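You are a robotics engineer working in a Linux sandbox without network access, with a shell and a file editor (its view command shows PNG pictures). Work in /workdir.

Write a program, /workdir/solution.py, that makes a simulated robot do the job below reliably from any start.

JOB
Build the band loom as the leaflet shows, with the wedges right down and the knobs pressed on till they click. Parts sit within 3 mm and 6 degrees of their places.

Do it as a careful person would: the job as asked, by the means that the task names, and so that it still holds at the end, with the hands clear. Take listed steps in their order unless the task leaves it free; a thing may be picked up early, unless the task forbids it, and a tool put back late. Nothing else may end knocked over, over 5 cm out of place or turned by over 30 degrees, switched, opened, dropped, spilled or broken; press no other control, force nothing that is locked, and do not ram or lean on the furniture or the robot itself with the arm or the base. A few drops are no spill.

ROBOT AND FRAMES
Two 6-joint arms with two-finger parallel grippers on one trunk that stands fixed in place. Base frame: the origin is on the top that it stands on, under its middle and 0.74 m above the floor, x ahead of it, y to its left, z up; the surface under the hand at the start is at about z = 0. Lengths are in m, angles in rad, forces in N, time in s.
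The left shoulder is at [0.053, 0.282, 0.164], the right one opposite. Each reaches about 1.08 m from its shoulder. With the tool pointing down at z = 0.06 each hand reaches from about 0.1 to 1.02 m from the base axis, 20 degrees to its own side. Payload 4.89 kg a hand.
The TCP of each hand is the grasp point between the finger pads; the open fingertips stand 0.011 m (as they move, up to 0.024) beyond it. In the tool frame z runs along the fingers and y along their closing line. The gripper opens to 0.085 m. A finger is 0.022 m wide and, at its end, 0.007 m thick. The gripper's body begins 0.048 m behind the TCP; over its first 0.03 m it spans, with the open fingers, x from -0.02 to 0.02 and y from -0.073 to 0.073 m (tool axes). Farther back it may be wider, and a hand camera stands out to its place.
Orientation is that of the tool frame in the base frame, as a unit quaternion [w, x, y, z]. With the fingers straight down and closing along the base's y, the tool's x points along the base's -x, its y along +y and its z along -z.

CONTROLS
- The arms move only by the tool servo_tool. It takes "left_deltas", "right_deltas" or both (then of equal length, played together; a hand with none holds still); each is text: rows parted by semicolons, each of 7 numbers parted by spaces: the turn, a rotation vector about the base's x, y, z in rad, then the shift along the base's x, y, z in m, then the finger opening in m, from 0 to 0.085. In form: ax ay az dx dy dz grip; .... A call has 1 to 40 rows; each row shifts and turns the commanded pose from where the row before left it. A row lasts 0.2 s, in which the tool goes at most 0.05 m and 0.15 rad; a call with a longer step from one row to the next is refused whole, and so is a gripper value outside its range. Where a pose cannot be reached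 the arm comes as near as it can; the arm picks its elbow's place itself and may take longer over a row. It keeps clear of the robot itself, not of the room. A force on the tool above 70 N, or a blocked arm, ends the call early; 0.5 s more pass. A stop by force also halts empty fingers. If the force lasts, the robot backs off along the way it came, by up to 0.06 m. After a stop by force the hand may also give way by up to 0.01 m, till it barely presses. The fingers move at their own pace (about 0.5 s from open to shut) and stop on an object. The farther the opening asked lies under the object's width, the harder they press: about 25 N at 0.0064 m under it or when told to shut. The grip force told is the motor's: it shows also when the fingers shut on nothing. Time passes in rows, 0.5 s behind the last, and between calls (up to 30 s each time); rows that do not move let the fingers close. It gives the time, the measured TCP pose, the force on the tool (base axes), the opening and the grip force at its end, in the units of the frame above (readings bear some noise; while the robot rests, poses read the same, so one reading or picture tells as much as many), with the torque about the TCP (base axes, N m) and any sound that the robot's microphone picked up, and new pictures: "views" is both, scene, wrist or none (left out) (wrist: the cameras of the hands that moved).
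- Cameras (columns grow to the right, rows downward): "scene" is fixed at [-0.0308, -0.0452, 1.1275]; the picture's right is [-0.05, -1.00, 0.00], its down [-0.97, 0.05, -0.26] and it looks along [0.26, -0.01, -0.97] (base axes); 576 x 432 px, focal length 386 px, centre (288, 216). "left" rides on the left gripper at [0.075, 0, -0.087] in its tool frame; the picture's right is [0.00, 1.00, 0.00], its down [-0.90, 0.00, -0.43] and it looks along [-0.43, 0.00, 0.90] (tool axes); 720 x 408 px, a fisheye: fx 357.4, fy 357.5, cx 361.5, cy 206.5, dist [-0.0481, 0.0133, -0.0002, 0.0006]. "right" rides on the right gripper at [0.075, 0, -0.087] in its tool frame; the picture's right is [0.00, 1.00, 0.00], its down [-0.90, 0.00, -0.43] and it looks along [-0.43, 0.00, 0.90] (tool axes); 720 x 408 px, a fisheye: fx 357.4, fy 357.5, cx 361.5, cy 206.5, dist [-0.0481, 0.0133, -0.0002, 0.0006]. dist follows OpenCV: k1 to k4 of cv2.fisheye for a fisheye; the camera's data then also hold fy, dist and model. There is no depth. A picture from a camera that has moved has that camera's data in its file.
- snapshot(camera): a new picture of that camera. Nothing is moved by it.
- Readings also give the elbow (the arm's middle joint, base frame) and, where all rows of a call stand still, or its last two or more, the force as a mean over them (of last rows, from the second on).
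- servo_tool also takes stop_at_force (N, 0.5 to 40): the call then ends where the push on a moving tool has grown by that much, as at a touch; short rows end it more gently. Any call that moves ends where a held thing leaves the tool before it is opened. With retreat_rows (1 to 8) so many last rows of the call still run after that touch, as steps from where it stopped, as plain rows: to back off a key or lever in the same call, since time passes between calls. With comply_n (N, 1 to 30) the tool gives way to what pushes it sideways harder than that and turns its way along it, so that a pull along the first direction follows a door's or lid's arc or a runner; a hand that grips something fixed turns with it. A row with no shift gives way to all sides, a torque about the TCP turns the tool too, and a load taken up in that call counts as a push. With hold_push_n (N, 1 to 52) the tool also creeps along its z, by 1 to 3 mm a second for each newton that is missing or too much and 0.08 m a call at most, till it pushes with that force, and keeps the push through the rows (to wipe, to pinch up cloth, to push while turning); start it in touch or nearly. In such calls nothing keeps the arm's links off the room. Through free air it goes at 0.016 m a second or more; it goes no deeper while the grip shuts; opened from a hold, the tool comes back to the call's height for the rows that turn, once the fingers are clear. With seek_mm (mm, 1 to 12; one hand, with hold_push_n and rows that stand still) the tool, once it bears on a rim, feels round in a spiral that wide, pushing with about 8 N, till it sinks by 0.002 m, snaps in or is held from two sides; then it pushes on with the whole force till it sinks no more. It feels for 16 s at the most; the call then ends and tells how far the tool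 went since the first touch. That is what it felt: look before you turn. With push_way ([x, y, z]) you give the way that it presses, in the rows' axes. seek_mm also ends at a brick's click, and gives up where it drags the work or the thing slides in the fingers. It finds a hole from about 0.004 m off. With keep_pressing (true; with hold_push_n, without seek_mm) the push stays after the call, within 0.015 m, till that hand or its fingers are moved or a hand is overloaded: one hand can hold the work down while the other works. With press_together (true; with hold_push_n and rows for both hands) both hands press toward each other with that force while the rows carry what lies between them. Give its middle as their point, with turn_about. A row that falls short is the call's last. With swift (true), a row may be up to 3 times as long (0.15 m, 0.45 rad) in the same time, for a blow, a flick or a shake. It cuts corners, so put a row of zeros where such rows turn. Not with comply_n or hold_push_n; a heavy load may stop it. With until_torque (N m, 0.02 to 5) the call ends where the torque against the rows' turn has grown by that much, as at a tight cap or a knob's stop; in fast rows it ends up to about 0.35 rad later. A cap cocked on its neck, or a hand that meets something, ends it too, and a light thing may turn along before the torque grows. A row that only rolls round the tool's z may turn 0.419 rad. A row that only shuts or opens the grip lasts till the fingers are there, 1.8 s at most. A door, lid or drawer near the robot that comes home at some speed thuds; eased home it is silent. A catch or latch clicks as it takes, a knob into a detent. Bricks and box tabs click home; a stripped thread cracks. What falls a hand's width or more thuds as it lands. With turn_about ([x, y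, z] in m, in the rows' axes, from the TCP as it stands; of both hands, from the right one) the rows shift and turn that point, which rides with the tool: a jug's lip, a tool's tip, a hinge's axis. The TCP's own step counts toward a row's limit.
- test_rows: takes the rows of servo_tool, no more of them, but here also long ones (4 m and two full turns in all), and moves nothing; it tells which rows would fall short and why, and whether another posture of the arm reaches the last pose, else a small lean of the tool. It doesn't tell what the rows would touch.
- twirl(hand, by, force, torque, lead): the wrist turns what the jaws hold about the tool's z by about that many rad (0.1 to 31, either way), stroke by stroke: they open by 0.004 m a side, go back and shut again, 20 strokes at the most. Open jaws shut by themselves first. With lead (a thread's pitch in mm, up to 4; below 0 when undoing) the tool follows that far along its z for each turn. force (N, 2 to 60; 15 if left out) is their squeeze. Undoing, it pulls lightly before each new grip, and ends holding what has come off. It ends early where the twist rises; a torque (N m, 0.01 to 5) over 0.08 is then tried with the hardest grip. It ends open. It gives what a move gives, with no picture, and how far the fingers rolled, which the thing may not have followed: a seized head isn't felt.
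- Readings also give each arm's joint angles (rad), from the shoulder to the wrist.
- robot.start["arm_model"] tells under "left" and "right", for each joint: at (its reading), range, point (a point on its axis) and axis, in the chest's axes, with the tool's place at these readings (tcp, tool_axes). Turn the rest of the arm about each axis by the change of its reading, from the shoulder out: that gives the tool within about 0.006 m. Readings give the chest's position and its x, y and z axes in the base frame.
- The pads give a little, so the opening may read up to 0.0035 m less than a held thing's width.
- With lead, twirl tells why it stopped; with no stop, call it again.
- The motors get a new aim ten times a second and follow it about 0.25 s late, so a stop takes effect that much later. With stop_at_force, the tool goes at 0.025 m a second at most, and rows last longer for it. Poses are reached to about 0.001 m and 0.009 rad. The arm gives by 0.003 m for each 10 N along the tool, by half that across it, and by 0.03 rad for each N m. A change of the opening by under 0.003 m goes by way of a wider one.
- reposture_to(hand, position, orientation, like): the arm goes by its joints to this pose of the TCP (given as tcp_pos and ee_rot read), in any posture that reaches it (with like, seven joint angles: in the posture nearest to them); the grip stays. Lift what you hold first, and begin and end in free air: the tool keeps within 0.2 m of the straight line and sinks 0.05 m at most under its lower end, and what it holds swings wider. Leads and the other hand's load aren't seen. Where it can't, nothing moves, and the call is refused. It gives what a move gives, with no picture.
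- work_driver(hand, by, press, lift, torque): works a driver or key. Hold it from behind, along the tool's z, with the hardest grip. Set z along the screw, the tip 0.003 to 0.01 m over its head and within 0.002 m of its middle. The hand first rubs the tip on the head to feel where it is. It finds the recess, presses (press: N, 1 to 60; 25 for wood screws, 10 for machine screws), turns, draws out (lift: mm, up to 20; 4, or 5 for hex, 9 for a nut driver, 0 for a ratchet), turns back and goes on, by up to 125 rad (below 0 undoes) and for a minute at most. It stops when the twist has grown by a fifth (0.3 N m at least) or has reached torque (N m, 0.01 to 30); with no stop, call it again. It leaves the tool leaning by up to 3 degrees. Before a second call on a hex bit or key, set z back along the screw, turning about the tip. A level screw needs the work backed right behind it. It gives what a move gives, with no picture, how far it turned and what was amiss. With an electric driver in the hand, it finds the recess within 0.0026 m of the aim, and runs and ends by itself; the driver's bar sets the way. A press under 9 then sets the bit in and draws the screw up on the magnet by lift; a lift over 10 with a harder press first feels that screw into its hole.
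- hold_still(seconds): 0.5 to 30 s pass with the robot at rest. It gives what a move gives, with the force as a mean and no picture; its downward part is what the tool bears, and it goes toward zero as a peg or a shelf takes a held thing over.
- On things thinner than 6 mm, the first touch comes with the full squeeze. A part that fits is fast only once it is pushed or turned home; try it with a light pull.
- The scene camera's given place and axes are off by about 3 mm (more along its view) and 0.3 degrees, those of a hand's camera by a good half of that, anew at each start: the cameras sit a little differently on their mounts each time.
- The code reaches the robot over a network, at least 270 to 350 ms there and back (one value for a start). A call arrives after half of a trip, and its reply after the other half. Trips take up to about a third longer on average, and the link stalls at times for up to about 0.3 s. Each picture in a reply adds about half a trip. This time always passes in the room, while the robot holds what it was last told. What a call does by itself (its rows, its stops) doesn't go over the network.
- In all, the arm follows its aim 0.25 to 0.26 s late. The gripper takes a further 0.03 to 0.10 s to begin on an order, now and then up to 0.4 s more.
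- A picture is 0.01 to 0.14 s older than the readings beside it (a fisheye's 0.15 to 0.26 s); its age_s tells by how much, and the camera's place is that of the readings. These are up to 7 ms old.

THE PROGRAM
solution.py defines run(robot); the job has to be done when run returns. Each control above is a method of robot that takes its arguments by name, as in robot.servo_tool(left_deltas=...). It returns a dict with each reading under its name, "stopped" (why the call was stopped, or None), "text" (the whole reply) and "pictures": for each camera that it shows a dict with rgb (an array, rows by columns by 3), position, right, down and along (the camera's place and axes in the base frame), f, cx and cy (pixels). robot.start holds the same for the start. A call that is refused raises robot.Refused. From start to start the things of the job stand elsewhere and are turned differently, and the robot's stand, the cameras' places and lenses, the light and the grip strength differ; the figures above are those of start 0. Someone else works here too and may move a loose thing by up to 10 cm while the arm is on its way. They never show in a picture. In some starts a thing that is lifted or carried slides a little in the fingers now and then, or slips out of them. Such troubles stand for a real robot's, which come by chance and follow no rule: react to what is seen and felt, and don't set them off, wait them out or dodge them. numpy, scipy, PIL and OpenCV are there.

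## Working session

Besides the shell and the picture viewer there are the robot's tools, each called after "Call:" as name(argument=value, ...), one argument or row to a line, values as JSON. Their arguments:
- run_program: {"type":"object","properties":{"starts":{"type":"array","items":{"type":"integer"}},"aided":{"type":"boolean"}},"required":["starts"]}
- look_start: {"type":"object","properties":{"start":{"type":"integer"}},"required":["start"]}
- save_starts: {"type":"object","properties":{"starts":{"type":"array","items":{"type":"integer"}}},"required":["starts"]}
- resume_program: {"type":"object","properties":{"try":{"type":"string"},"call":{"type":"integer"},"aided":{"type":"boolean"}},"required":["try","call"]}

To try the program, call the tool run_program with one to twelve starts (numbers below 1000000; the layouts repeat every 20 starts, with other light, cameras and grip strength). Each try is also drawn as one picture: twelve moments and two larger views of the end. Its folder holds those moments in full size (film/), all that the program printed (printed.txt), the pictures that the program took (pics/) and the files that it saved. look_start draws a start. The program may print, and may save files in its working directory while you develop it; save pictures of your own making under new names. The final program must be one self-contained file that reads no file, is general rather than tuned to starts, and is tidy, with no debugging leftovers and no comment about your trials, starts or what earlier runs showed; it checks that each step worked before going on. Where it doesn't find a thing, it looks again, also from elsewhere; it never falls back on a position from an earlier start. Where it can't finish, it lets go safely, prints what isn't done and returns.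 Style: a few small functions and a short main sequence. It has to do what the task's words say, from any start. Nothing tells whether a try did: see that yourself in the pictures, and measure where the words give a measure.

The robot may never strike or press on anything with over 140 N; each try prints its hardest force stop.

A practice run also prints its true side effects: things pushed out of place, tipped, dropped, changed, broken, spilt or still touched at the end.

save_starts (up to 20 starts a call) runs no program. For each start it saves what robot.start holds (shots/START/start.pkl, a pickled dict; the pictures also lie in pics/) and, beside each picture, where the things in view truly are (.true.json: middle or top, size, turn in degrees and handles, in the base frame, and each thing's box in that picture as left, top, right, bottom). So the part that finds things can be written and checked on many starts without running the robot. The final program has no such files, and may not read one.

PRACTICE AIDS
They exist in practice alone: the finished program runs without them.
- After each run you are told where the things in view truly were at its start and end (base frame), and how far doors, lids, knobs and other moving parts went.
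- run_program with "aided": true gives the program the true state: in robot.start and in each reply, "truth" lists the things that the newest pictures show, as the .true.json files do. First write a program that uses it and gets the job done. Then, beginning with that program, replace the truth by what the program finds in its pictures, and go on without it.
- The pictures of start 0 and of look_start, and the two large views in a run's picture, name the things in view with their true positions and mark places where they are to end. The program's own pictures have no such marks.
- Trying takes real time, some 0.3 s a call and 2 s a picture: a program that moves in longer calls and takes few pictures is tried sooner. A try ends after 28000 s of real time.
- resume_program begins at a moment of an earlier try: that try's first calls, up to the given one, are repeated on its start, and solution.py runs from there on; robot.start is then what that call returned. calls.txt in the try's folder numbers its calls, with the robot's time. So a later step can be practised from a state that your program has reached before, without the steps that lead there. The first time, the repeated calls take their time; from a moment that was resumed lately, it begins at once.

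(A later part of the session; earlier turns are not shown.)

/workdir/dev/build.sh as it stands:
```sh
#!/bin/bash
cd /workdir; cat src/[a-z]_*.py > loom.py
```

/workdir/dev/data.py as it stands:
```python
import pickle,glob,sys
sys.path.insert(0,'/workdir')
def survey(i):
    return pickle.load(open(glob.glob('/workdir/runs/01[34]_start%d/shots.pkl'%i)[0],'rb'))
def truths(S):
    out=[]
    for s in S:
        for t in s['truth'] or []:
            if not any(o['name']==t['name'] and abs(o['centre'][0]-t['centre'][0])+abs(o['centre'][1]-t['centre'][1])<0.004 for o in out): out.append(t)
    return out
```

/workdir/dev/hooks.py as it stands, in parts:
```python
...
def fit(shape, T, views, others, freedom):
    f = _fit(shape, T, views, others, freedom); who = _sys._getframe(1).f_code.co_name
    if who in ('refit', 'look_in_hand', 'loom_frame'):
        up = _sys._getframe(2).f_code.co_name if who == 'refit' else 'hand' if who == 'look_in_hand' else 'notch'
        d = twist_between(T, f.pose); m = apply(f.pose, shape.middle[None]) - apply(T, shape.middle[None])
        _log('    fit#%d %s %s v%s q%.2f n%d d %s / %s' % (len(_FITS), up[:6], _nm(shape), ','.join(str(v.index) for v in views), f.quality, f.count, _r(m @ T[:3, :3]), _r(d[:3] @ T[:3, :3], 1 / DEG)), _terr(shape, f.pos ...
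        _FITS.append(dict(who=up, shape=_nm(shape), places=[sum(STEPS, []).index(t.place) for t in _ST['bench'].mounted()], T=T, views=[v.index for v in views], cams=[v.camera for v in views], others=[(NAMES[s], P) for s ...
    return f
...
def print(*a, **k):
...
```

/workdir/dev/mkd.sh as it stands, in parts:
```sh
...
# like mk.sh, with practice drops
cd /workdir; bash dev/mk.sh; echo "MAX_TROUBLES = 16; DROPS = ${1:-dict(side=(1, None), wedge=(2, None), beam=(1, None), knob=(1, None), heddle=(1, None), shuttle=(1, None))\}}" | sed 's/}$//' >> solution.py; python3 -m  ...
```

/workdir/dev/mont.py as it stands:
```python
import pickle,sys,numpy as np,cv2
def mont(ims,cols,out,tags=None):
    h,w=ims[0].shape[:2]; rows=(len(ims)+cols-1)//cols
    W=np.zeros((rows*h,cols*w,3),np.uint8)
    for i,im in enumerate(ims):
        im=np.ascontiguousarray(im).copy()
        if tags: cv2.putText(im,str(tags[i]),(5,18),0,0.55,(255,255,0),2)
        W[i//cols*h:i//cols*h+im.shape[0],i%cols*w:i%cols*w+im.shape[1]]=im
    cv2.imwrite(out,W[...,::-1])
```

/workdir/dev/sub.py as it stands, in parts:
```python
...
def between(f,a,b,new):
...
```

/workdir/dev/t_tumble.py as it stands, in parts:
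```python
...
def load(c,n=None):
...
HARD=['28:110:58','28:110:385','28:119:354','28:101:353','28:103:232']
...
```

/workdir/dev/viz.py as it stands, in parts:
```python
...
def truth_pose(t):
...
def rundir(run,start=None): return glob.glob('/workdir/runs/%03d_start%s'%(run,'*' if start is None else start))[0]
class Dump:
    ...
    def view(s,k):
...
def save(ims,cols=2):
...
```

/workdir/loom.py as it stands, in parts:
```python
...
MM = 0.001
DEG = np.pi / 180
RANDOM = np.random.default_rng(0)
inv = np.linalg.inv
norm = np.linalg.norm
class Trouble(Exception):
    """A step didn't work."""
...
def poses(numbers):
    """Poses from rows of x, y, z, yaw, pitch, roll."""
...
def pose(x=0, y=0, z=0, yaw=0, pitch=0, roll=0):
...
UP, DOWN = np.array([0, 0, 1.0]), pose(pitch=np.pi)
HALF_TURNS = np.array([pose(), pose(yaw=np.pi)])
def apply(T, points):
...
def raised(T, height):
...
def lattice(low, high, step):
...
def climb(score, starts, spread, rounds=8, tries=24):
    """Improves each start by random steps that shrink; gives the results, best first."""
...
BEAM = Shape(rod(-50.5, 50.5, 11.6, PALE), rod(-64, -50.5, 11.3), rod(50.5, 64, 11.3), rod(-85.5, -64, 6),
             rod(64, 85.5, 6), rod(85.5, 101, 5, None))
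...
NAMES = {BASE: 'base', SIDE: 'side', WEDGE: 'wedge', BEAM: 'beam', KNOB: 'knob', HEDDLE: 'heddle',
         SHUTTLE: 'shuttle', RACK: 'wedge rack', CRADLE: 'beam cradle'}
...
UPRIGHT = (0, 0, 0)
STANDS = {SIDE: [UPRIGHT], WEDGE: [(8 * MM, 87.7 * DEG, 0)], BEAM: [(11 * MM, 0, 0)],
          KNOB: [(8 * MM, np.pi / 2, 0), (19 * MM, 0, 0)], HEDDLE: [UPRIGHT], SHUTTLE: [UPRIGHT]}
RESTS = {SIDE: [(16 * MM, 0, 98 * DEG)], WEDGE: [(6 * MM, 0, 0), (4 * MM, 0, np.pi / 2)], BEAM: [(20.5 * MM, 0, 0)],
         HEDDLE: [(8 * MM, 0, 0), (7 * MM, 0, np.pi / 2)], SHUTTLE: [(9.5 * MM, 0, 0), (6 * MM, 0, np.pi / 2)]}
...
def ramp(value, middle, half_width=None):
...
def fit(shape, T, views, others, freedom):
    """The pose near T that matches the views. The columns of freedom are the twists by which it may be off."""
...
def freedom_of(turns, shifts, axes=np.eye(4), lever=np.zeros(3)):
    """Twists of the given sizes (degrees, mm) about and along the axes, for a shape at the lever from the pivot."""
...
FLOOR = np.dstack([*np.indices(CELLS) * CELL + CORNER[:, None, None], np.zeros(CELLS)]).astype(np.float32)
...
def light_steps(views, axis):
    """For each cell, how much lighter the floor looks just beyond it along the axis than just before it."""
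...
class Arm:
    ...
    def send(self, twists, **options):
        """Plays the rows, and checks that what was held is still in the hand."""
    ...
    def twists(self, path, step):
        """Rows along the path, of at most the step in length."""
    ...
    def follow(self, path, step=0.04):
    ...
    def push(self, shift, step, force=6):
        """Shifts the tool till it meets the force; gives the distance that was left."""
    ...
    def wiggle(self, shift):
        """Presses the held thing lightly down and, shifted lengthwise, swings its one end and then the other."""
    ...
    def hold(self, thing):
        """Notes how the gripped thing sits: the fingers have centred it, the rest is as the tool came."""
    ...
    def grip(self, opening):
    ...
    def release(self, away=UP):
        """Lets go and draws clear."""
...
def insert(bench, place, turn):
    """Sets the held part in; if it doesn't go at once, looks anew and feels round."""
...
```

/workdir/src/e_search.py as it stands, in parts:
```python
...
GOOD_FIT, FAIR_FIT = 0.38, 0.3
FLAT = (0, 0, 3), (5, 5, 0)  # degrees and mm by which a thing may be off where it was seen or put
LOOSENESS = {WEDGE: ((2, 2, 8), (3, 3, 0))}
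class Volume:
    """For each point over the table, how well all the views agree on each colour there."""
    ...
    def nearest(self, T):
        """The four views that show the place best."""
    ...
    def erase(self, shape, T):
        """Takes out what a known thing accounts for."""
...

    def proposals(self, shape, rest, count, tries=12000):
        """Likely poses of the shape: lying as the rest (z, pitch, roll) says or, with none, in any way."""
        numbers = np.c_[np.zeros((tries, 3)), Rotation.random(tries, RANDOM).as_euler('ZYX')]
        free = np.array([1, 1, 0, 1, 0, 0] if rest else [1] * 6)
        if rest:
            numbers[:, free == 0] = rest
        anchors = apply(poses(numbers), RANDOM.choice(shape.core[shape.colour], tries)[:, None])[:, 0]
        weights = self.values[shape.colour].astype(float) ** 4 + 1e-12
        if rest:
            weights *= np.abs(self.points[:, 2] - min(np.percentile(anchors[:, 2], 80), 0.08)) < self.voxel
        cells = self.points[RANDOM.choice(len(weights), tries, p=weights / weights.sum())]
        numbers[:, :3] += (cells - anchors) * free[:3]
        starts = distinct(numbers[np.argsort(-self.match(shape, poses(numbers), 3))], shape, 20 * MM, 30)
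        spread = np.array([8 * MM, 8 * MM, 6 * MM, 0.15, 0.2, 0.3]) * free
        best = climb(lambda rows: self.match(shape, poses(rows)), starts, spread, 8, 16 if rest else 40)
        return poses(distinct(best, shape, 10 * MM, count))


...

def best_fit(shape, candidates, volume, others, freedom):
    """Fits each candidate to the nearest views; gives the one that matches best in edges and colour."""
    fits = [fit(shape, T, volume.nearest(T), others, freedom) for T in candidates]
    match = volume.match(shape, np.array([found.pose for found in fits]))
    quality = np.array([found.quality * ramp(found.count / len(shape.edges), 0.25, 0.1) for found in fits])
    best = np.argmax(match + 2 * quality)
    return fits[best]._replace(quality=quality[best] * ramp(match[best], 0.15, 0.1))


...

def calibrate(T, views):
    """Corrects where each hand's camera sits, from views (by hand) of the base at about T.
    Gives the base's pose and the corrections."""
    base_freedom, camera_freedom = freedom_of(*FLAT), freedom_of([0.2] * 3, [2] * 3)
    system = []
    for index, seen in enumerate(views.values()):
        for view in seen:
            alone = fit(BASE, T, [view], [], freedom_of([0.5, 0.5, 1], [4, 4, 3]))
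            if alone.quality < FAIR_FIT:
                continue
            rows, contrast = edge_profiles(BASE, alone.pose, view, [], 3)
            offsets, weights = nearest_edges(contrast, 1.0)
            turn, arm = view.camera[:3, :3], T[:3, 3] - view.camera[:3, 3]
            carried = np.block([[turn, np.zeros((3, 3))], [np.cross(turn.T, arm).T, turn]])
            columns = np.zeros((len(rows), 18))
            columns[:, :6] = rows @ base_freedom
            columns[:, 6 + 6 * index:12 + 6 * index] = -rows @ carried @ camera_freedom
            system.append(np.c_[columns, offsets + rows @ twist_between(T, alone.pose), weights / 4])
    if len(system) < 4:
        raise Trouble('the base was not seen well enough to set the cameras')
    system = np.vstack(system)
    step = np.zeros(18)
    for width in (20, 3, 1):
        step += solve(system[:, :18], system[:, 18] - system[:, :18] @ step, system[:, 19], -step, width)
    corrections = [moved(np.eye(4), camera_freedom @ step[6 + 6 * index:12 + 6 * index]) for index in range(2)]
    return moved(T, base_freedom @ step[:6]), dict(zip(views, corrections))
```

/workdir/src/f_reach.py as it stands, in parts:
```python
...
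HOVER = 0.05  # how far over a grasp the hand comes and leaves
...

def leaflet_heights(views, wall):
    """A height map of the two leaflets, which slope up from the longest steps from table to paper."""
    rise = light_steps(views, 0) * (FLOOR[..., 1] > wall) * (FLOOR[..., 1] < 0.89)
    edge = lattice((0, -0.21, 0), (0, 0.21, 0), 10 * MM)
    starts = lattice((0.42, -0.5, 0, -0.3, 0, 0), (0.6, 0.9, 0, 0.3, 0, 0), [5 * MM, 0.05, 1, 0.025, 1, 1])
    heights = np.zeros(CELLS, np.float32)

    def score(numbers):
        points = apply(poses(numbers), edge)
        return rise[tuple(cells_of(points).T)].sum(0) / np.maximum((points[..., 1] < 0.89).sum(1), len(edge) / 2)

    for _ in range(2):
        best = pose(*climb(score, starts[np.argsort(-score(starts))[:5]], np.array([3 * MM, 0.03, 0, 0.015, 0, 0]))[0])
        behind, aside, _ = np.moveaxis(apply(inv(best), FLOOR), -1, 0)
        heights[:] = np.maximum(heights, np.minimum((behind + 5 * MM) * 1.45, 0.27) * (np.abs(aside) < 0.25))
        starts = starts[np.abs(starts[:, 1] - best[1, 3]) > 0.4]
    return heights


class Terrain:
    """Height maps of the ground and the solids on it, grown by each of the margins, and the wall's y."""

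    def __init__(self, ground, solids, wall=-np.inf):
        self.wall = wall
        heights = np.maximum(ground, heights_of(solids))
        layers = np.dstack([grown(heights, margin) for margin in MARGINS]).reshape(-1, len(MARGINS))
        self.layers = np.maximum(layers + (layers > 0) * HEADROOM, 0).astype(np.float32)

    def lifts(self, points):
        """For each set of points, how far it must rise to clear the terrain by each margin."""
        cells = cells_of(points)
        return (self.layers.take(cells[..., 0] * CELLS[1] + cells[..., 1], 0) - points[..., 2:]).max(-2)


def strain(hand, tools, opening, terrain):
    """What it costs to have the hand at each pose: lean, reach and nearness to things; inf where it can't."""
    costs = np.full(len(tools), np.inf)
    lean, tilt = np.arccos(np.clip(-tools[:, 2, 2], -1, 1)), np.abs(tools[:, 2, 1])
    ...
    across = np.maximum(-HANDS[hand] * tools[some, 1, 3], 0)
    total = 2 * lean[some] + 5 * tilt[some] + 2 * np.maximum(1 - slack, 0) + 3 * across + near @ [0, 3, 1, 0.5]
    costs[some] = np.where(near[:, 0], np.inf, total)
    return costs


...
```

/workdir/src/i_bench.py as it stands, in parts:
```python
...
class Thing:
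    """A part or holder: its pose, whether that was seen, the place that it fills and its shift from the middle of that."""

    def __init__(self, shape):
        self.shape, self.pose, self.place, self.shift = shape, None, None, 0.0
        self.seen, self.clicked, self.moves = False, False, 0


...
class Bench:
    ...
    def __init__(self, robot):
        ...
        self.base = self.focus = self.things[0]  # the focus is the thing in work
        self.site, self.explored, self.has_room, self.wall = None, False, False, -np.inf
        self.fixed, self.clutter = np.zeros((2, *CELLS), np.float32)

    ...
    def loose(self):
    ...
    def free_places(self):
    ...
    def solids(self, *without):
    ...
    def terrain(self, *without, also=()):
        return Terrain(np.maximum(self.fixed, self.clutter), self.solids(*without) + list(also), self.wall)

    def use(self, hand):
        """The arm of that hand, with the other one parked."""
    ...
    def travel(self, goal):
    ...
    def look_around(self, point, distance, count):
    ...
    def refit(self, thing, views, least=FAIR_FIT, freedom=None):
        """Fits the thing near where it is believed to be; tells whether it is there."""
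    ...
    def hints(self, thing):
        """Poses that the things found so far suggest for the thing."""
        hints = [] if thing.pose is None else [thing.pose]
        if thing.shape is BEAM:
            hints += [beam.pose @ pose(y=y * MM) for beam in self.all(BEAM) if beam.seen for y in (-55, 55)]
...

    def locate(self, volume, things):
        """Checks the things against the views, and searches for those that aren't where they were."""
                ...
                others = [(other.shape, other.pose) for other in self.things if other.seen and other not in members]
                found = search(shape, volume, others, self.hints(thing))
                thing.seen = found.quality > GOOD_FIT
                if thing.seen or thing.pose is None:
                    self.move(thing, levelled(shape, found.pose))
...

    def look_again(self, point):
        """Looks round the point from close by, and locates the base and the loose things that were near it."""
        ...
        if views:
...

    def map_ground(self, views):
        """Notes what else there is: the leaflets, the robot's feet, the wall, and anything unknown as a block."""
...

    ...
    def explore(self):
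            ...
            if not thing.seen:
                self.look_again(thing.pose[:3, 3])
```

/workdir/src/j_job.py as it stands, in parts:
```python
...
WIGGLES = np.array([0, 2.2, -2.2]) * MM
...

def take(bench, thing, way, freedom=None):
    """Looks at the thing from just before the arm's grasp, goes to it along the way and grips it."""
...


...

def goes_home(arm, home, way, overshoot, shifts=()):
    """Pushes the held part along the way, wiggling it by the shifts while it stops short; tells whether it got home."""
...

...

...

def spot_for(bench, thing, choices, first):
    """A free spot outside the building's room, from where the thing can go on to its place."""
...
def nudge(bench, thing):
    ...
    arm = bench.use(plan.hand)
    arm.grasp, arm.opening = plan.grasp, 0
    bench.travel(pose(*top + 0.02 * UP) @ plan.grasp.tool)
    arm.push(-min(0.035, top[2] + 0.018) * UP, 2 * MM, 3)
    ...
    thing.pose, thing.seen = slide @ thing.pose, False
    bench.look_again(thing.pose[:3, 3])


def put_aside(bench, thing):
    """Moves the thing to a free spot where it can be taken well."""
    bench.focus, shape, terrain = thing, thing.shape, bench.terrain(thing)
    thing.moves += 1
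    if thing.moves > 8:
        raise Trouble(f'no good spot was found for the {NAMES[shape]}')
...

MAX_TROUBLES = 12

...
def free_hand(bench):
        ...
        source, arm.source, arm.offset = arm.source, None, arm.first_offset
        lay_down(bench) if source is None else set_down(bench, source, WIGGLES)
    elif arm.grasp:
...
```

```bash
cd /workdir; rm -f a.png; ls runs/028_start104/film; python3 - <<'EOF'
import sys; sys.path[:0]=['/workdir/dev']
from viz import *
from PIL import Image
D=Dump(rundir(28,104))
for k in range(38,46):
    v=D.V[k]; print(k,v['call'],v['hand'],(v['tool'][:3,3]*1000).round(),v['tool'][:3,2].round(2),v['tool'][:3,0].round(2))
print([(t['name'],t['centre'],t['yaw'],t['size']) for t in D.V[40]['truth'] if 'leaflet' in t['name']])
g=np.array(Image.open('runs/028_start104/ground.png').convert('RGB'))
f=sorted(glob.glob('runs/028_start104/film/*.png'))
ims=[np.array(Image.open(n).convert('RGB')) for n in f[7:9]]
out=np.zeros((400+300,1280,3),np.uint8); out[:400]=np.hstack(ims); out[400:,:1000]=g[150:450]
Image.fromarray(out).save('a.png')
EOF
sed -n 141,144p runs/028_start104/calls.txt
```

```text
00_0s.png
01_45s.png
02_78s.png
03_134s.png
04_242s.png
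05_368s.png
06_473s.png
07_664s.png
08_922s.png
09_1236s.png
10_1404s.png
11_1580s.png
38 125 left [272. 175.  79.] [-0.02  0.34 -0.94] [-0.04  0.94  0.34]
39 131 right [347. -94. 262.] [-0.71  0.5  -0.5 ] [-0.71 -0.5   0.5 ]
40 146 right [ 527. -167.  168.] [ 0.05  0.07 -1.  ] [0.58 0.81 0.09]
41 148 right [ 455. -208.  160.] [ 0.07  0.02 -1.  ] [-0.96 -0.27 -0.07]
42 150 right [ 552. -225.  161.] [-0.03  0.02 -1.  ] [ 0.77 -0.63 -0.04]
43 155 right [ 505. -204.  169.] [ 0.12  0.32 -0.94] [0.32 0.88 0.34]
44 157 right [ 463. -210.  162.] [ 0.03  0.02 -1.  ] [-0.94 -0.34 -0.03]
45 159 right [ 546. -230.  162.] [-0.02  0.03 -1.  ] [ 0.69 -0.72 -0.03]
[('loom leaflet', [0.584, 0.07, 0.133], -91.0, [0.42, 0.193, 0.265])]
141 476.2 s servo_tool
142 485.9 s servo_tool
143 487.0 s servo_tool
144 488.9 s servo_tool
```

View /workdir/a.png

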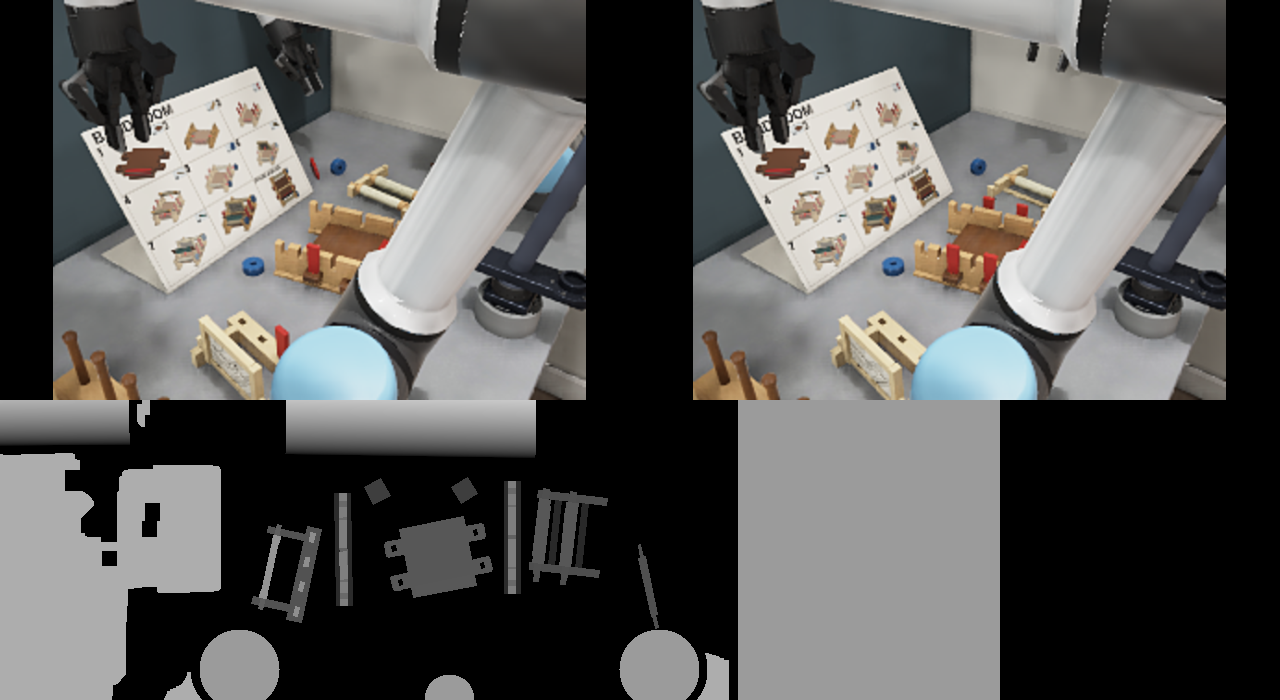

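```bash
cd /workdir; cat > dev/t_back.py <<'EOF'
from viz import *
for run,start in [(27,86),(27,87),(27,88),(27,89),(27,90),(27,91),(27,92),(27,97),(28,101),(28,103),(28,104),(28,110),(28,119),(25,80),(25,82),(25,85),(25,94),(21,46),(21,48)]:
    try: D=Dump(rundir(run,start)); V=[D.view(k) for k in range(12)]
    except Exception as e: print(run,start,e); continue
    lf=[t for v in V for t in v.truth or [] if t['name']=='loom leaflet'][0]
    x,y=FLOOR[:,0,0],FLOOR[0,:,1]
    s=-light_steps(V,0)[:,(y>-0.52)&(y<lf['centre'][1]-0.3)] if lf['centre'][1]>-0.1 else -light_steps(V,0)[:,(y>lf['centre'][1]+0.27)&(y<lf['centre'][1]+0.45)]
    s=s.mean(1)*(x>0.55)*(x<0.88)
    print(start%20,'leaflet x %.3f y %.2f yaw %d'%(lf['centre'][0],lf['centre'][1],lf['yaw']),'step at %.3f (%.2f)'%(x[s.argmax()],s.max()),'diff %.3f'%(x[s.argmax()]-lf['centre'][0]))
EOF
OMP_NUM_THREADS=1 python3 dev/t_back.py
```

```text
6 leaflet x 0.599 y -0.07 yaw -90 step at 0.728 (0.11) diff 0.129
7 leaflet x 0.578 y 0.04 yaw -91 step at 0.722 (0.12) diff 0.144
8 leaflet x 0.596 y -0.23 yaw -92 step at 0.734 (0.07) diff 0.138
9 leaflet x 0.579 y 0.02 yaw -87 step at 0.734 (0.11) diff 0.155Traceback (most recent call last):
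  File "/workdir/dev/t_back.py", line 5, in <module>
    lf=[t for v in V for t in v.truth or [] if t['name']=='loom leaflet'][0]
       ~~~~~~~~~~~~~~~~~~~~~~~~~~~~~~~~~~~~~~~~~~~~~~~~~~~~~~~~~~~~~~~~~~^^^
IndexError: list index out of range
```

```bash
cd /workdir; sed -i "s/^    lf=\[t for v in V for t in v.truth or \[\] if t\['name'\]=='loom leaflet'\]\[0\]/    lf=([t for v in V for t in v.truth or [] if t['name']=='loom leaflet'] or [t for t in all_truth(start%20) if t['name']=='loom leaflet'])[0]/" dev/t_back.py; grep -n "def all_truth" -A6 dev/*.py | head -12; OMP_NUM_THREADS=1 python3 dev/t_back.py 2>&1 | tail -16
```

```text
dev/t_lay.py:3:def all_truth(i):
dev/t_lay.py-4-    out=truths(survey(i))
dev/t_lay.py-5-    for t in things(i):
dev/t_lay.py-6-        if not any(o['name']==t['name'] and abs(o['centre'][0]-t['centre'][0])+abs(o['centre'][1]-t['centre'][1])<0.004 for o in out): out.append(t)
dev/t_lay.py-7-    return out
dev/t_lay.py-8-S=330
dev/t_lay.py-9-def px(p): return (int((0.65-p[1])*S),int((0.60-p[0])*S))
6 leaflet x 0.599 y -0.07 yaw -90 step at 0.728 (0.11) diff 0.129
7 leaflet x 0.578 y 0.04 yaw -91 step at 0.722 (0.12) diff 0.144
8 leaflet x 0.596 y -0.23 yaw -92 step at 0.734 (0.07) diff 0.138
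9 leaflet x 0.579 y 0.02 yaw -87 step at 0.734 (0.11) diff 0.155
Traceback (most recent call last):
  File "/workdir/dev/t_back.py", line 5, in <module>
    lf=([t for v in V for t in v.truth or [] if t['name']=='loom leaflet'] or [t for t in all_truth(start%20) if t['name']=='loom leaflet'])[0]
                                                                                          ^^^^^^^^^
NameError: name 'all_truth' is not defined
```

```bash
cd /workdir; sed -i "s/all_truth(start%20)/things(start%20)/" dev/t_back.py; OMP_NUM_THREADS=1 python3 dev/t_back.py 2>&1 | tail -15
```

```text
6 leaflet x 0.599 y -0.07 yaw -90 step at 0.728 (0.11) diff 0.129
7 leaflet x 0.578 y 0.04 yaw -91 step at 0.722 (0.12) diff 0.144
8 leaflet x 0.596 y -0.23 yaw -92 step at 0.734 (0.07) diff 0.138
9 leaflet x 0.579 y 0.02 yaw -87 step at 0.734 (0.11) diff 0.155
Traceback (most recent call last):
  File "/workdir/dev/t_back.py", line 5, in <module>
    lf=([t for v in V for t in v.truth or [] if t['name']=='loom leaflet'] or [t for t in things(start%20) if t['name']=='loom leaflet'])[0]
                                                                                          ^^^^^^
NameError: name 'things' is not defined. Did you mean: 'Thing'?
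```

```bash
cd /workdir; grep -n "^def things" -A4 dev/*.py layouts.py | head; head -2 dev/t_lay.py
```

```text
layouts.py:2:def things(i):
layouts.py-3-    out=[]
layouts.py-4-    for c in ('scene','left','right'):
layouts.py-5-        for t in json.load(open(f'shots/{i}/pics/000_{c}.true.json'))['things']:
layouts.py-6-            if not any(o['name']==t['name'] and o['centre']==t['centre'] for o in out): out.append(t)
from viz import *
from layouts import things
```

```bash
cd /workdir; sed -i '1a from layouts import things' dev/t_back.py; OMP_NUM_THREADS=1 python3 dev/t_back.py 2>&1 | tail -15
```

```text
10 leaflet x 0.609 y 0.04 yaw -92 step at 0.722 (0.14) diff 0.113
11 leaflet x 0.553 y 0.01 yaw -88 step at 0.686 (0.11) diff 0.133
12 leaflet x 0.612 y 0.01 yaw -90 step at 0.722 (0.12) diff 0.110
17 leaflet x 0.597 y 0.02 yaw -93 step at 0.734 (0.12) diff 0.137
1 leaflet x 0.605 y 0.07 yaw -89 step at 0.724 (0.11) diff 0.119
3 leaflet x 0.602 y 0.06 yaw -90 step at 0.728 (0.11) diff 0.126
4 leaflet x 0.584 y 0.07 yaw -91 step at 0.732 (0.12) diff 0.148
10 leaflet x 0.609 y 0.04 yaw -92 step at 0.736 (0.11) diff 0.127
19 leaflet x 0.599 y -0.09 yaw -90 step at 0.726 (0.09) diff 0.127
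0 leaflet x 0.599 y -0.07 yaw -90 step at 0.736 (0.08) diff 0.137
2 leaflet x 0.604 y -0.04 yaw -86 step at 0.726 (0.11) diff 0.122
5 leaflet x 0.613 y 0.10 yaw -91 step at 0.732 (0.12) diff 0.119
14 leaflet x 0.600 y -0.40 yaw -91 step at 0.736 (0.10) diff 0.136
6 leaflet x 0.599 y -0.07 yaw -90 step at 0.866 (0.07) diff 0.267
8 leaflet x 0.596 y -0.23 yaw -92 step at 0.734 (0.07) diff 0.138
```

```bash
cd /workdir; cp -r src /tmp/src_ctx9; python3 - <<'EOF'
import sys; sys.path.insert(0,'/workdir/dev'); from sub import *
f='src/e_search.py'
between(f,"    def proposals(self","def best_fit(",'''    def proposals(self, shape, rest, count, tilt):
        """Likely poses of the shape, lying as the rest (z, pitch, roll) says or propped up by about the tilt."""
        tries, free = (60000, np.ones(6)) if tilt else (12000, np.array([1, 1, 0, 1, 0, 0]))
        lying = pose(0, 0, 0, 0, *rest[1:]) @ pose(*-shape.middle)
        numbers = RANDOM.normal([0, 0, rest[0] - lying[2, 3], 0, 0, 0], [0, 0, 0, 9, tilt, tilt], (tries, 6))
        anchors = apply(poses(numbers) @ lying, RANDOM.choice(shape.core[shape.colour], tries)[:, None])[:, 0]
        weights = self.values[shape.colour].astype(float) ** 4 + 1e-12
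        if not tilt:
            weights *= np.abs(self.points[:, 2] - min(np.percentile(anchors[:, 2], 80), 0.08)) < self.voxel
        cells = self.points[RANDOM.choice(len(weights), tries, p=weights / weights.sum())]
        numbers[:, :3] += (cells - anchors) * free[:3]
        corners = apply(lying, np.array([shape.low, shape.high]))
        starts = distinct(numbers[np.argsort(-self.match(shape, poses(numbers) @ lying, 3))], corners, 20 * MM, 36)
        spread = np.array([8 * MM, 8 * MM, 6 * MM, 0.15, 0.15, 0.15]) * free
        best = climb(lambda rows: self.match(shape, poses(rows) @ lying), starts, spread, 8, 40 if tilt else 16)
        return poses(distinct(best, corners, 10 * MM, count)) @ lying


def distinct(numbers, corners, apart, count):
    """The first rows of poses that put the corners in different places."""
    marks = apply(poses(numbers[:2000]), corners)
    kept, left = [], np.ones(len(marks), bool)
    while left.any() and len(kept) < count:
        kept.append(left.argmax())
        left &= norm(marks - marks[kept[-1]], axis=-1).max(1) > apart
    return numbers[kept]


''')
between(f,"def best_fit(","def calibrate(",'''def ranked_fits(shape, candidates, volume, others, looseness):
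    """Fits each candidate to the nearest views; gives the fits by how well they match in edges and colour."""
    fits = [fit(shape, T, volume.nearest(T), others, freedom_of(*looseness, lever=-T[:3, :3] @ shape.middle))
            for T in candidates]
    match = volume.match(shape, np.array([found.pose for found in fits]))
    quality = np.array([found.quality * ramp(found.count / len(shape.edges), 0.25, 0.1) for found in fits])
    return [fits[index]._replace(quality=quality[index] * ramp(match[index], 0.15, 0.1))
            for index in np.argsort(-match - 2 * quality)]


def likeliest(shape, volume, count, tilt=0):
    """The poses, lying in one of the shape's ways, that match the colours best."""
    rests = STANDS.get(shape, [UPRIGHT]) + RESTS.get(shape, [])
    candidates = np.concatenate([volume.proposals(shape, rest, count, tilt) for rest in rests])
    match = volume.match(shape, candidates)
    candidates = candidates[match >= max(match.max() - 0.2 - tilt, np.sort(match)[-24:][0])]
    if shape is BEAM:  # only its edges tell which end has the stub
        return np.concatenate(candidates[:, None] @ HALF_TURNS)
    return candidates


def search(shape, volume, others, hints=(), lost_at=None):
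    """The best fit of the shape: at one of the hints, at rest anywhere, or propped up near where it was lost."""
    untried, fits = copy.copy(volume), []
    untried.values = volume.values.copy()
    for extra in [hints] + [()] * 4:
        candidates = likeliest(shape, untried, 4)
        fits.append(ranked_fits(shape, [*extra, *candidates], volume, others, LOOSENESS.get(shape, FLAT))[0])
        if fits[-1].quality > GOOD_FIT + 0.1:
            return fits[-1]
        for T in candidates:
            untried.erase(shape, T)
    if shape in STANDS and lost_at is not None:
        reach = 0.12 + norm(shape.high - shape.low) / 2
        untried.values = volume.values * (norm(volume.points[:, :2] - lost_at[:2, 3], axis=1) < reach)
        rough = ranked_fits(shape, likeliest(shape, untried, 15, 20 * DEG), volume, others, ([8] * 3, [5] * 3))
        best = ranked_fits(shape, [found.pose for found in rough[:6]], volume, others, ([4] * 3, [3] * 3))[0]
        fits.append(best._replace(quality=best.quality - 0.03))
    return max(fits, key=lambda found: found.quality)


''')
sub('src/i_bench.py',"found = search(shape, volume, others, self.hints(thing))","found = search(shape, volume, others, self.hints(thing), thing.pose)")
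EOF
bash dev/build.sh; cat > dev/t_cases.py <<'EOF'
from t_tumble import *
ids=sys.argv[1:] 
for c in C:
    if ids and c['id'] not in ids and not (ids==['hard'] and c['id'] in HARD): continue
    sh,V,others,vol=load(c); t=time.time(); at=pose(*c['at']); out=[]
    for k in range(2):
        f=search(sh,vol,others,[],at); e=norm(apply(f.pose,sh.middle[None])[0]-c['centre'])*1000
        out.append('q%.2f e%.0f'%(f.quality,e))
        if e<5 or f.quality<0.45: break
        vol.erase(sh,f.pose); others=others+[(sh,f.pose)]
    print(c['id'],c['name'],*out,'%.0fs'%(time.time()-t),'' if e<5 and f.quality>GOOD_FIT else 'MISS',end=' | ',flush=True)
EOF
OMP_NUM_THREADS=1 python3 dev/t_cases.py
```

```text
28:101:58 side q0.65 e1 2s  | 28:101:94 side q0.64 e1 3s  | 28:101:171 wedge q0.54 e165 q0.65 e245 4s MISS | 28:101:234 beam q0.53 e2 2s  | 28:101:272 knob q0.68 e1 2s  | 28:101:287 knob q0.63 e1 1s  | 28:101:353 heddle q0.54 e1 21s  | 28:103:76 side q0.57 e1 2s  | 28:103:133 wedge q0.55 e1 1s  | 28:103:193 beam q0.52 e2 2s  | 28:103:232 knob q0.37 e4 12s MISS | 28:104:58 side q0.56 e2 1s  | 28:104:115 wedge q0.63 e0 2s  | 28:104:257 beam q0.28 e1109 24s MISS | 28:110:58 side q0.47 e1 21s  | 28:110:215 wedge q0.61 e1 1s  | 28:110:276 beam q0.53 e2 21s  | 28:110:319 knob q0.55 e1 2s  | 28:110:385 heddle q0.35 e3 27s MISS | 28:112:58 side q0.55 e1 2s  | 28:112:114 wedge q0.63 e2 2s  | 28:112:183 beam q0.57 e2 4s  | 28:112:228 knob q0.57 e2 2s  | 28:112:294 heddle q0.47 e1 25s  | 28:112:321 shuttle q0.59 e2 1s  | 28:119:67 side q0.61 e1 2s  | 28:119:140 wedge q0.62 e1 2s  | 28:119:212 beam q0.56 e1 3s  | 28:119:260 knob q0.65 e1 12s  | 28:119:307 knob q0.58 e1 1s  | 28:119:354 heddle q0.53 e1 23s  | 27:92:126 wedge q0.66 e0 2s  | 27:97:140 wedge q0.70 e1 1s  | 
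```

```bash
cd /workdir; python3 - <<'EOF'
import sys; sys.path.insert(0,'/workdir/dev'); from sub import *
f='src/e_search.py'
between(f,"    if shape in STANDS and lost_at is not None:","def calibrate(",'''    best = max(fits, key=lambda found: found.quality)
    if shape not in STANDS or lost_at is None:
        return best
    reach = 0.12 + norm(shape.high - shape.low) / 2
    untried.values = volume.values * (norm(volume.points[:, :2] - lost_at[:2, 3], axis=1) < reach)
    rough = ranked_fits(shape, likeliest(shape, untried, 15, 20 * DEG), volume, others, ([8] * 3, [5] * 3))
    propped = ranked_fits(shape, [*hints, *(found.pose for found in rough[:6])], volume, others, ([4] * 3, [3] * 3))[0]
    return propped if propped.quality > best.quality + 0.03 else best


''')
f='src/f_reach.py'
between(f,"def leaflet_heights(","    rise = light_steps",'''def leaflet_heights(views, wall):
    """A height map of the two leaflets, which slope up from the longest steps from table to paper, and of the
    wall that they stand before."""
''')
sub(f,'''    for _ in range(2):
        best = pose(*climb''','''    for wall_height in 0.6, 0:
        best = pose(*climb''')
sub(f,'''(np.abs(aside) < 0.25))
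''','''(np.abs(aside) < 0.25))
        heights += wall_height * (FLOOR[..., 0] > best[0, 3] + 0.2)
''')
sub(f,'''    """Height maps of the ground and the solids on it, grown by each of the margins, and the wall's y."""

    def __init__(self, ground, solids, wall=-np.inf):
        self.wall = wall
''','''    """Height maps of the ground and the solids on it, grown by each of the margins; the wall's y; and the
    tool poses at which a grasp has failed."""

    def __init__(self, ground, solids, wall=-np.inf, failures=()):
        self.wall, self.failures = wall, np.reshape(failures, (-1, 4, 4))
''')
sub(f,'''    total = 2 * lean[some] + 5 * tilt[some] + 2 * np.maximum(1 - slack, 0) + 3 * across + near @ [0, 3, 1, 0.5]
    costs[some] = np.where(near[:, 0], np.inf, total)
''','''    failed = (norm((tools[some, None] - terrain.failures) * [0.1, 0.1, 0.1, 1], axis=(2, 3)) < 0.03).sum(1)
    total = 2 * lean[some] + 5 * tilt[some] + 2 * np.maximum(1 - slack, 0) + 3 * across + near @ [0, 3, 1, 0.5]
    costs[some] = np.where(near[:, 0], np.inf, total + 4 * failed ** 2)
''')
sub(f,'"""What it costs to have the hand at each pose: lean, reach and nearness to things; inf where it can\'t."""','"""What it costs to have the hand at each pose: lean, reach, nearness to things, failures; inf where it can\'t."""')
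f='src/i_bench.py'
sub(f,"self.site, self.explored, self.has_room, self.wall = None, False, False, -np.inf","self.site, self.explored, self.has_room, self.wall, self.failures = None, False, False, -np.inf, []")
sub(f,"        return Terrain(np.maximum(self.fixed, self.clutter), self.solids(*without) + list(also), self.wall)",
"""        ground = np.maximum(self.fixed, self.clutter)
        return Terrain(ground, self.solids(*without) + list(also), self.wall, self.failures)""")
sub(f,'''    """A part or holder: its pose, whether that was seen, the place that it fills and its shift from the middle of that."""

    def __init__(self, shape):
        self.shape, self.pose, self.place, self.shift = shape, None, None, 0.0
''','''    """A part or holder: its pose, whether that was seen, else a guess; the place that it fills, and its shift there."""

    def __init__(self, shape):
        self.shape, self.pose, self.guess, self.place, self.shift = shape, None, None, None, 0.0
''')
sub(f,"        hints = [] if thing.pose is None else [thing.pose]\n","        hints = [T for T in (thing.pose, thing.guess) if T is not None]\n")
sub(f,"                thing.seen = found.quality > GOOD_FIT\n","                thing.seen, thing.guess = found.quality > GOOD_FIT, found.pose\n")
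between(f,"    def look_again(","    def map_ground(",'''    def look_again(self, thing, T):
        """Looks round a pose of the thing from close by; locates it, and the base and loose things near there."""
        point = apply(T, thing.shape.middle[None])[0] * [1, 1, 0]
        views = self.look_around(point, 0.28, 4)
        near = [other for other in self.things if not other.place and (other is thing or norm(
            (apply(other.pose, other.shape.outline) - point)[:, :2], axis=1).min() < 0.11)]
        if views:
            self.locate(Volume(views), sorted(near, key=lambda other: (other is not self.base, other is not thing)))

''')
sub(f,"                self.look_again(thing.pose[:3, 3])","                self.look_again(thing, thing.pose)")
f='src/j_job.py'
between(f,"def take(bench","def goes_home(",'''def attend(bench, thing):
    """Makes the thing the one in work. The hands don't go for what has not been seen."""
    bench.focus = thing
    if not thing.seen:
        raise Trouble(f'the {NAMES[thing.shape]} is not to be seen')


def approach(bench, thing, way, freedom=None):
    """Brings the arm before its grasp of the thing, looks whether that is there, and aims anew."""
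    arm, grasp = bench.arm, bench.arm.grasp
    arm.opening = grasp.opening
    bench.travel(pose(*-HOVER * way) @ thing.pose @ grasp.tool)
    if not bench.refit(thing, [arm.view()], freedom=freedom):
        raise Trouble(f'the {NAMES[thing.shape]} is not where it was')
    arm.follow([pose(*-0.8 * HOVER * way) @ thing.pose @ grasp.tool])


def take(bench, thing, way, freedom=None):
    """Goes to the thing along the way and grips it with the arm's grasp."""
    arm, name = bench.arm, NAMES[thing.shape]
    bench.failures.append(thing.pose @ arm.grasp.tool)  # till it has worked
    approach(bench, thing, way, freedom)
    if arm.push(0.8 * HOVER * way, 5 * MM) > 4.5 * MM:
        raise Trouble(f'the fingers met something on their way to the {name}')
    arm.grip(0)
    if abs(arm.width - arm.grasp.width + 1 * MM) > 4 * MM:
        raise Trouble(f'the grip missed the {name}')
    bench.failures.pop()
    arm.hold(thing)


def pick(bench, thing, plan):
    """Takes the thing from above as planned."""
    attend(bench, thing)
    if not np.isfinite(plan.cost):
        raise Trouble(f'there is no way to move the {NAMES[thing.shape]}')
    thing.pose = thing.pose @ plan.source_turn
    bench.use(plan.hand).grasp = plan.grasp
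    take(bench, thing, -UP)
    if thing in bench.loose():
        draw_out(bench)


def draw_out(bench):
    """Draws the held part back out of a place that it is partly in, or from under what hangs over it."""
    arm, thing, base = bench.arm, bench.arm.held, bench.base.pose
    for place in bench.free_places():
        back = (place.entry - inv(base) @ thing.pose)[:3, 3]
        if place.shape is thing.shape and 0 < -back @ place.way < 0.05 and norm(np.cross(back, place.way)) < 6 * MM:
            return arm.follow([pose(*base[:3, :3] @ place.way * (back @ place.way)) @ arm.tool], 0.005)
    points, terrain = apply(thing.pose, thing.shape.edges[:, :3]), Terrain(0, bench.solids(thing))
    points[:, 2] = points[:, 2].max()
    shifts = lattice((-0.04, -0.04, 0), (0.04, 0.04, 0), 5 * MM)
    covered = terrain.lifts(points + shifts[:, None])[:, :2] > 8 * MM
    if terrain.lifts(points)[0] > 8 * MM:
        arm.push(shifts[np.argmin(covered.sum(1) + norm(shifts, axis=1))], 3 * MM)


''')
between(f,"def goes_home(","def spot_for(",'''def goes_home(arm, home, way, overshoot, shifts=(), short=5.5 * MM):
    """Pushes the held part along the way, wiggling it by the shifts while it stops short; tells whether it got home."""
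    def arrives(force):
        depth = (home - arm.held.pose)[:3, 3] @ way + overshoot
        return arm.push(way * depth, 2 * MM, force) < overshoot + short

    return arrives(5) or any(arm.wiggle(shift) or arrives(13) for shift in shifts)


def set_down(bench, T, shifts=(), short=12 * MM):
    """Carries the held thing to T, lowers it till it touches and lets go."""
    arm, thing = bench.arm, bench.arm.held
    bench.travel(raised(T @ inv(arm.offset), 28 * MM))
    if not goes_home(arm, T, -UP, 3 * MM, shifts, short):
        raise Trouble(f'the {NAMES[thing.shape]} met something on its way down')
    arm.release()
    thing.pose = T


''')
sub(f,"set_down(bench, source, WIGGLES)","set_down(bench, source, WIGGLES, 5.5 * MM)")
between(f,"    arm.grasp, arm.opening = plan.grasp, 0\n","def put_aside(",'''    arm.grasp = plan.grasp._replace(tool=inv(thing.pose) @ pose(*top) @ plan.grasp.tool)
    approach(bench, thing, -UP)
    if arm.push(-(0.8 * HOVER + 8 * MM) * UP, 2 * MM, 3) > 16 * MM:
        raise Trouble(f'the fingers met something on their way to the {NAMES[shape]}')
    arm.send(arm.twists([slide @ arm.aim], 4 * MM), hold_push_n=3, push_way=[0, 0, -1])
    arm.release()
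    thing.pose, thing.seen = slide @ thing.pose, False
    bench.look_again(thing, thing.pose)


''')
sub(f,'''    bench.focus, shape, terrain = thing, thing.shape, bench.terrain(thing)
    thing.moves += 1
''','''    attend(bench, thing)
    shape, terrain, thing.moves = thing.shape, bench.terrain(thing), thing.moves + 1
''')
sub(f,'''    bench.look_again(thing.pose[:3, 3])
    if not (thing.seen and bench.base.seen):
''','''    bench.look_again(thing, thing.pose)
    if not thing.seen and thing.guess is not None:
        bench.look_again(thing, thing.guess)
    if not (thing.seen and bench.base.seen):
''')
sub(f,"MAX_TROUBLES = 12","MAX_TROUBLES = 16")
EOF
bash dev/build.sh; grep -n "look_again\|locate\|refit\|Terrain\|leaflet" dev/t_plan.py dev/t_drop.py; sed -i "s/if who in ('refit', 'look_in_hand', 'loom_frame'):/&/; s/up = _sys._getframe(2).f_code.co_name if who == 'refit'/up = _sys._getframe(2).f_code.co_name.replace('approach', 'take') if who == 'refit'/" dev/hooks.py; cat dev/t_plan.py
```

```text
dev/t_plan.py:27:        if 'leaflet' in t['name']:
dev/t_plan.py:35:Bench.explore=explore; Bench.refit=lambda *a,**k:True; Arm.view=lambda s:None; loom.look_in_hand=lambda *a:None; loom.fit=lambda s,T,*a:Fit(T,1,1)
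dev/t_plan.py:36:Bench.look_again=lambda *a:None; loom.stand_on_table=lambda a:a.push(-8*MM*UP,2*MM); Fake.Refused=KeyError
from t_lay import *
import time,traceback
class Fake:
    def __init__(s,i):
        s.start=pickle.load(open(f'/workdir/shots/{i}/start.pkl','rb')); s.T={h:parked(h) for h in HANDS}; s.calls=0; s.rows=0
        s.start.update(s.reply('left',0.085)); s.start.update(s.reply('right',0.085))
    def reply(s,h,w): return {h+'_tcp_pos':s.T[h][:3,3],h+'_ee_rot':np.roll(Rotation.from_matrix(s.T[h][:3,:3]).as_quat(),1),h+'_width':w,'stopped':None,'text':'snap'}
    def servo_tool(s,stop_at_force=None,hold_push_n=None,push_way=None,**k):
        (key,txt),=k.items(); h=key.split('_')[0]; R=np.array([[float(v) for v in r.split()] for r in txt.split(';')]); assert len(R)<=40
        assert norm(R[:,3:6],axis=1).max()<=0.05 and norm(R[:,:3],axis=1).max()<=0.15
        s.calls+=1; s.rows+=len(R)
        for r in R: s.T[h]=moved(s.T[h],r[:6])
        return s.reply(h,R[-1,6] or getattr(s.b.arms[h].grasp,'width',0))
EV=[]
def explore(b):
    b.arms['left'].robot.b=b; tt=all_truth(I); P=[t for t in map(truth_pose,tt) if t]
    for th in b.things:
        k=next((k for k,(s,T) in enumerate(P) if s is th.shape),None)
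        if k is not None: th.pose=P.pop(k)[1]; th.seen=True
    for th in b.things:
        if th.pose is None:
            if th.shape is RACK:
                H=b.all(HEDDLE)[0].pose; th.pose=min([pose(*H[:2,3],0,heading(H)+k)@pose(y=-.0325) for k in (0,np.pi)],key=lambda T:norm((T@pose(y=-.0375))[:2,3]-np.mean([w.pose[:2,3] for w in b.all(WEDGE)],0)))
            else: th.pose=pose(*b.all(BEAM)[0].pose[:2,3],0,heading(b.all(BEAM)[0].pose)); th.pose=pose(y=min(t.pose[1,3] for t in b.all(BEAM))-th.pose[1,3])@th.pose@pose(x=0.0)
    x,y=np.indices(CELLS)*CELL+CORNER[:,None,None]; b.fixed[:]=0
    for t in tt:
        if 'leaflet' in t['name']:
            a=t['yaw']*DEG+np.pi/2; u=(x-t['centre'][0])*np.cos(a)+(y-t['centre'][1])*np.sin(a)+0.0965; v=-(x-t['centre'][0])*np.sin(a)+(y-t['centre'][1])*np.cos(a)
            b.fixed=np.maximum(b.fixed,np.clip(u*np.tan(55*DEG),0,0.27)*(abs(v)<0.22)).astype(np.float32)
        elif truth_pose(t) is None: b.clutter[np.hypot(x-t['centre'][0],y-t['centre'][1])<0.02]=0.125
    b.fixed[np.hypot(x,y)<0.05]=0.1; b.fixed[np.hypot(x-0.06,abs(y)-0.42)<0.08]=0.1
    b.wall=[t['centre'][1] for t in tt if t['name']=='yarn peg'][0]-1.06+0.004; b.fixed[y<b.wall]=0.1
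    b.clutter[(y>0.68)|(y<-0.92)|(x<0)]=0.125
    b.explored=True; global B,START; B=b; START=b.solids()
Bench.explore=explore; Bench.refit=lambda *a,**k:True; Arm.view=lambda s:None; loom.look_in_hand=lambda *a:None; loom.fit=lambda s,T,*a:Fit(T,1,1)
Bench.look_again=lambda *a:None; loom.stand_on_table=lambda a:a.push(-8*MM*UP,2*MM); Fake.Refused=KeyError
def wrap(name,after):
    f=getattr(loom,name)
    def g(*a,**k):
        r=f(*a,**k); after(r,*a,**k); return r
    setattr(loom,name,g)
TR=[]
def on_route(r,hand,start,goal,hull,terrain,low):
    c=links_of(hand,np.array(r))[0][:,3:,1].min()-terrain.wall
    if c<0.062: EV.append('[WALL %d]'%(c*1000))
    if low:
        P=np.array(r); z=apply(P,hull)[...,2].min(1); EV.append('^%d'%(z.max()*1000)); TR.append(P[:,:3,3])
wrap('route',on_route)
wrap('pick',lambda r,b,t,p:EV.append(' %s%s%s'%(p.hand[0].upper(),NAMES[t.shape][:2],'' if b.arm.tool[2,2]<-0.99 else '/%d'%(np.arccos(-b.arm.tool[2,2])/DEG))))
wrap('put_aside',lambda r,b,t:(EV.append('*'),ASIDE.append((t.shape,t.pose))))
wrap('choose_site',lambda r,base,*a:EV.append('site %d,%d,%d'%(*(r-base)[:2,3]*1000,wrapped(heading(r)-heading(base))/DEG)))
wrap('nudge',lambda r,b,t:(EV.append(' NUDGE'),setattr(t,'seen',True)))
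ims=[]
def _ins(b):
    for t in b.mounted(): t.pose=b.base.pose@t.place.home; t.shift=0 if getattr(b,'insp',0) else 0.002
    b.insp=1
_ins=loom.inspect=_ins
import os
if os.environ.get('V'): wrap('plan_move',lambda r,s,*a:EV.append('(%.1f)'%r.cost))
_pa=loom.put_aside
def pa(*a):
    if a[1].moves>2:
        b,t=a; filled=[o.place for o in b.things]
        for p in sum(STEPS,[]):
            if p.shape is t.shape and p not in filled:
                print('into',np.round((b.site@p.home)[:3,3],2),np.round(costs_into(p,b.site[None],b.terrain(t))[0],1).tolist(),np.round(costs_into(p,b.site[None],b.terrain(b.base,*[o for o in b.things if o.place or o.shape is KNOB]))[0],1).tolist())
                for o in b.things:
                    if o is not t and (o.place or o is b.base):
                        c=costs_into(p,b.site[None],b.terrain(*[q for q in b.things if q is not o and (q.place or q is b.base or q is t)]))[0]
                        print(NAMES[o.shape],np.round((inv(b.site)@o.pose)[:3,3],3),np.round(c[1],1))
        print('at',np.round(t.pose[:3,3],3),np.round(costs_at(t.shape,t.pose[None],b.terrain(t))[0],1).tolist())
        raise RuntimeError('loop')
    return _pa(*a)
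loom.put_aside=pa
def shape_on(im,s,T,col):
    cv2.polylines(im,[cv2.convexHull(np.array([px(p) for p in apply(T,s.outline)]))],True,col,1)
for I in map(int,sys.argv[1:]):
    EV.clear(); TR.clear(); ASIDE=[]; F=Fake(I); t=time.time()
    try: loom.run(F)
    except Exception: print(traceback.format_exc()[-300:])
    print(I,''.join(EV),'| %d calls %d rows %.0fs'%(F.calls,F.rows,time.time()-t),flush=True)
    im=canvas()
    for s,T in START: shape_on(im,s,T,(0,150,0))
    for t_ in all_truth(I):
        if truth_pose(t_) is None: rect(im,t_,(0,0,255))
    for s,T in ASIDE: shape_on(im,s,T,(255,0,255))
    shape_on(im,SITE,B.base.pose,(255,0,0)); cv2.circle(im,px(apply(B.base.pose,np.array([[0.12,0,0]]))[0]),3,(255,0,0),-1)
    cv2.putText(im,str(I),(2,14),0,0.5,(0,0,0)); cv2.imwrite('/tmp/plan%d.png'%I,im[...,::-1])
```

```bash
cd /workdir; python3 - <<'EOF'
import sys; sys.path.insert(0,'/workdir/dev'); from sub import *
sub('dev/t_plan.py',"        elif truth_pose(t) is None: b.clutter","            if t['name']=='loom leaflet': b.fixed[x>t['centre'][0]+0.1]=0.8\n        elif truth_pose(t) is None: b.clutter")
EOF
(OMP_NUM_THREADS=1 python3 dev/t_plan.py 0 1 2 3 4 5 6 7 8 9 > o1.txt 2>&1 &) ; OMP_NUM_THREADS=1 python3 dev/t_plan.py 10 11 12 13 14 15 16 17 18 19 > o2.txt 2>&1; sleep 30; cat o1.txt o2.txt | sed 's/\^[0-9]*//g' | grep -v "^The loom is built" | cut -c1-200
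```

```text
Still running in the background as job /tmp/bash_jobs.1000/1eadb0a275bb (pid 9879).
```

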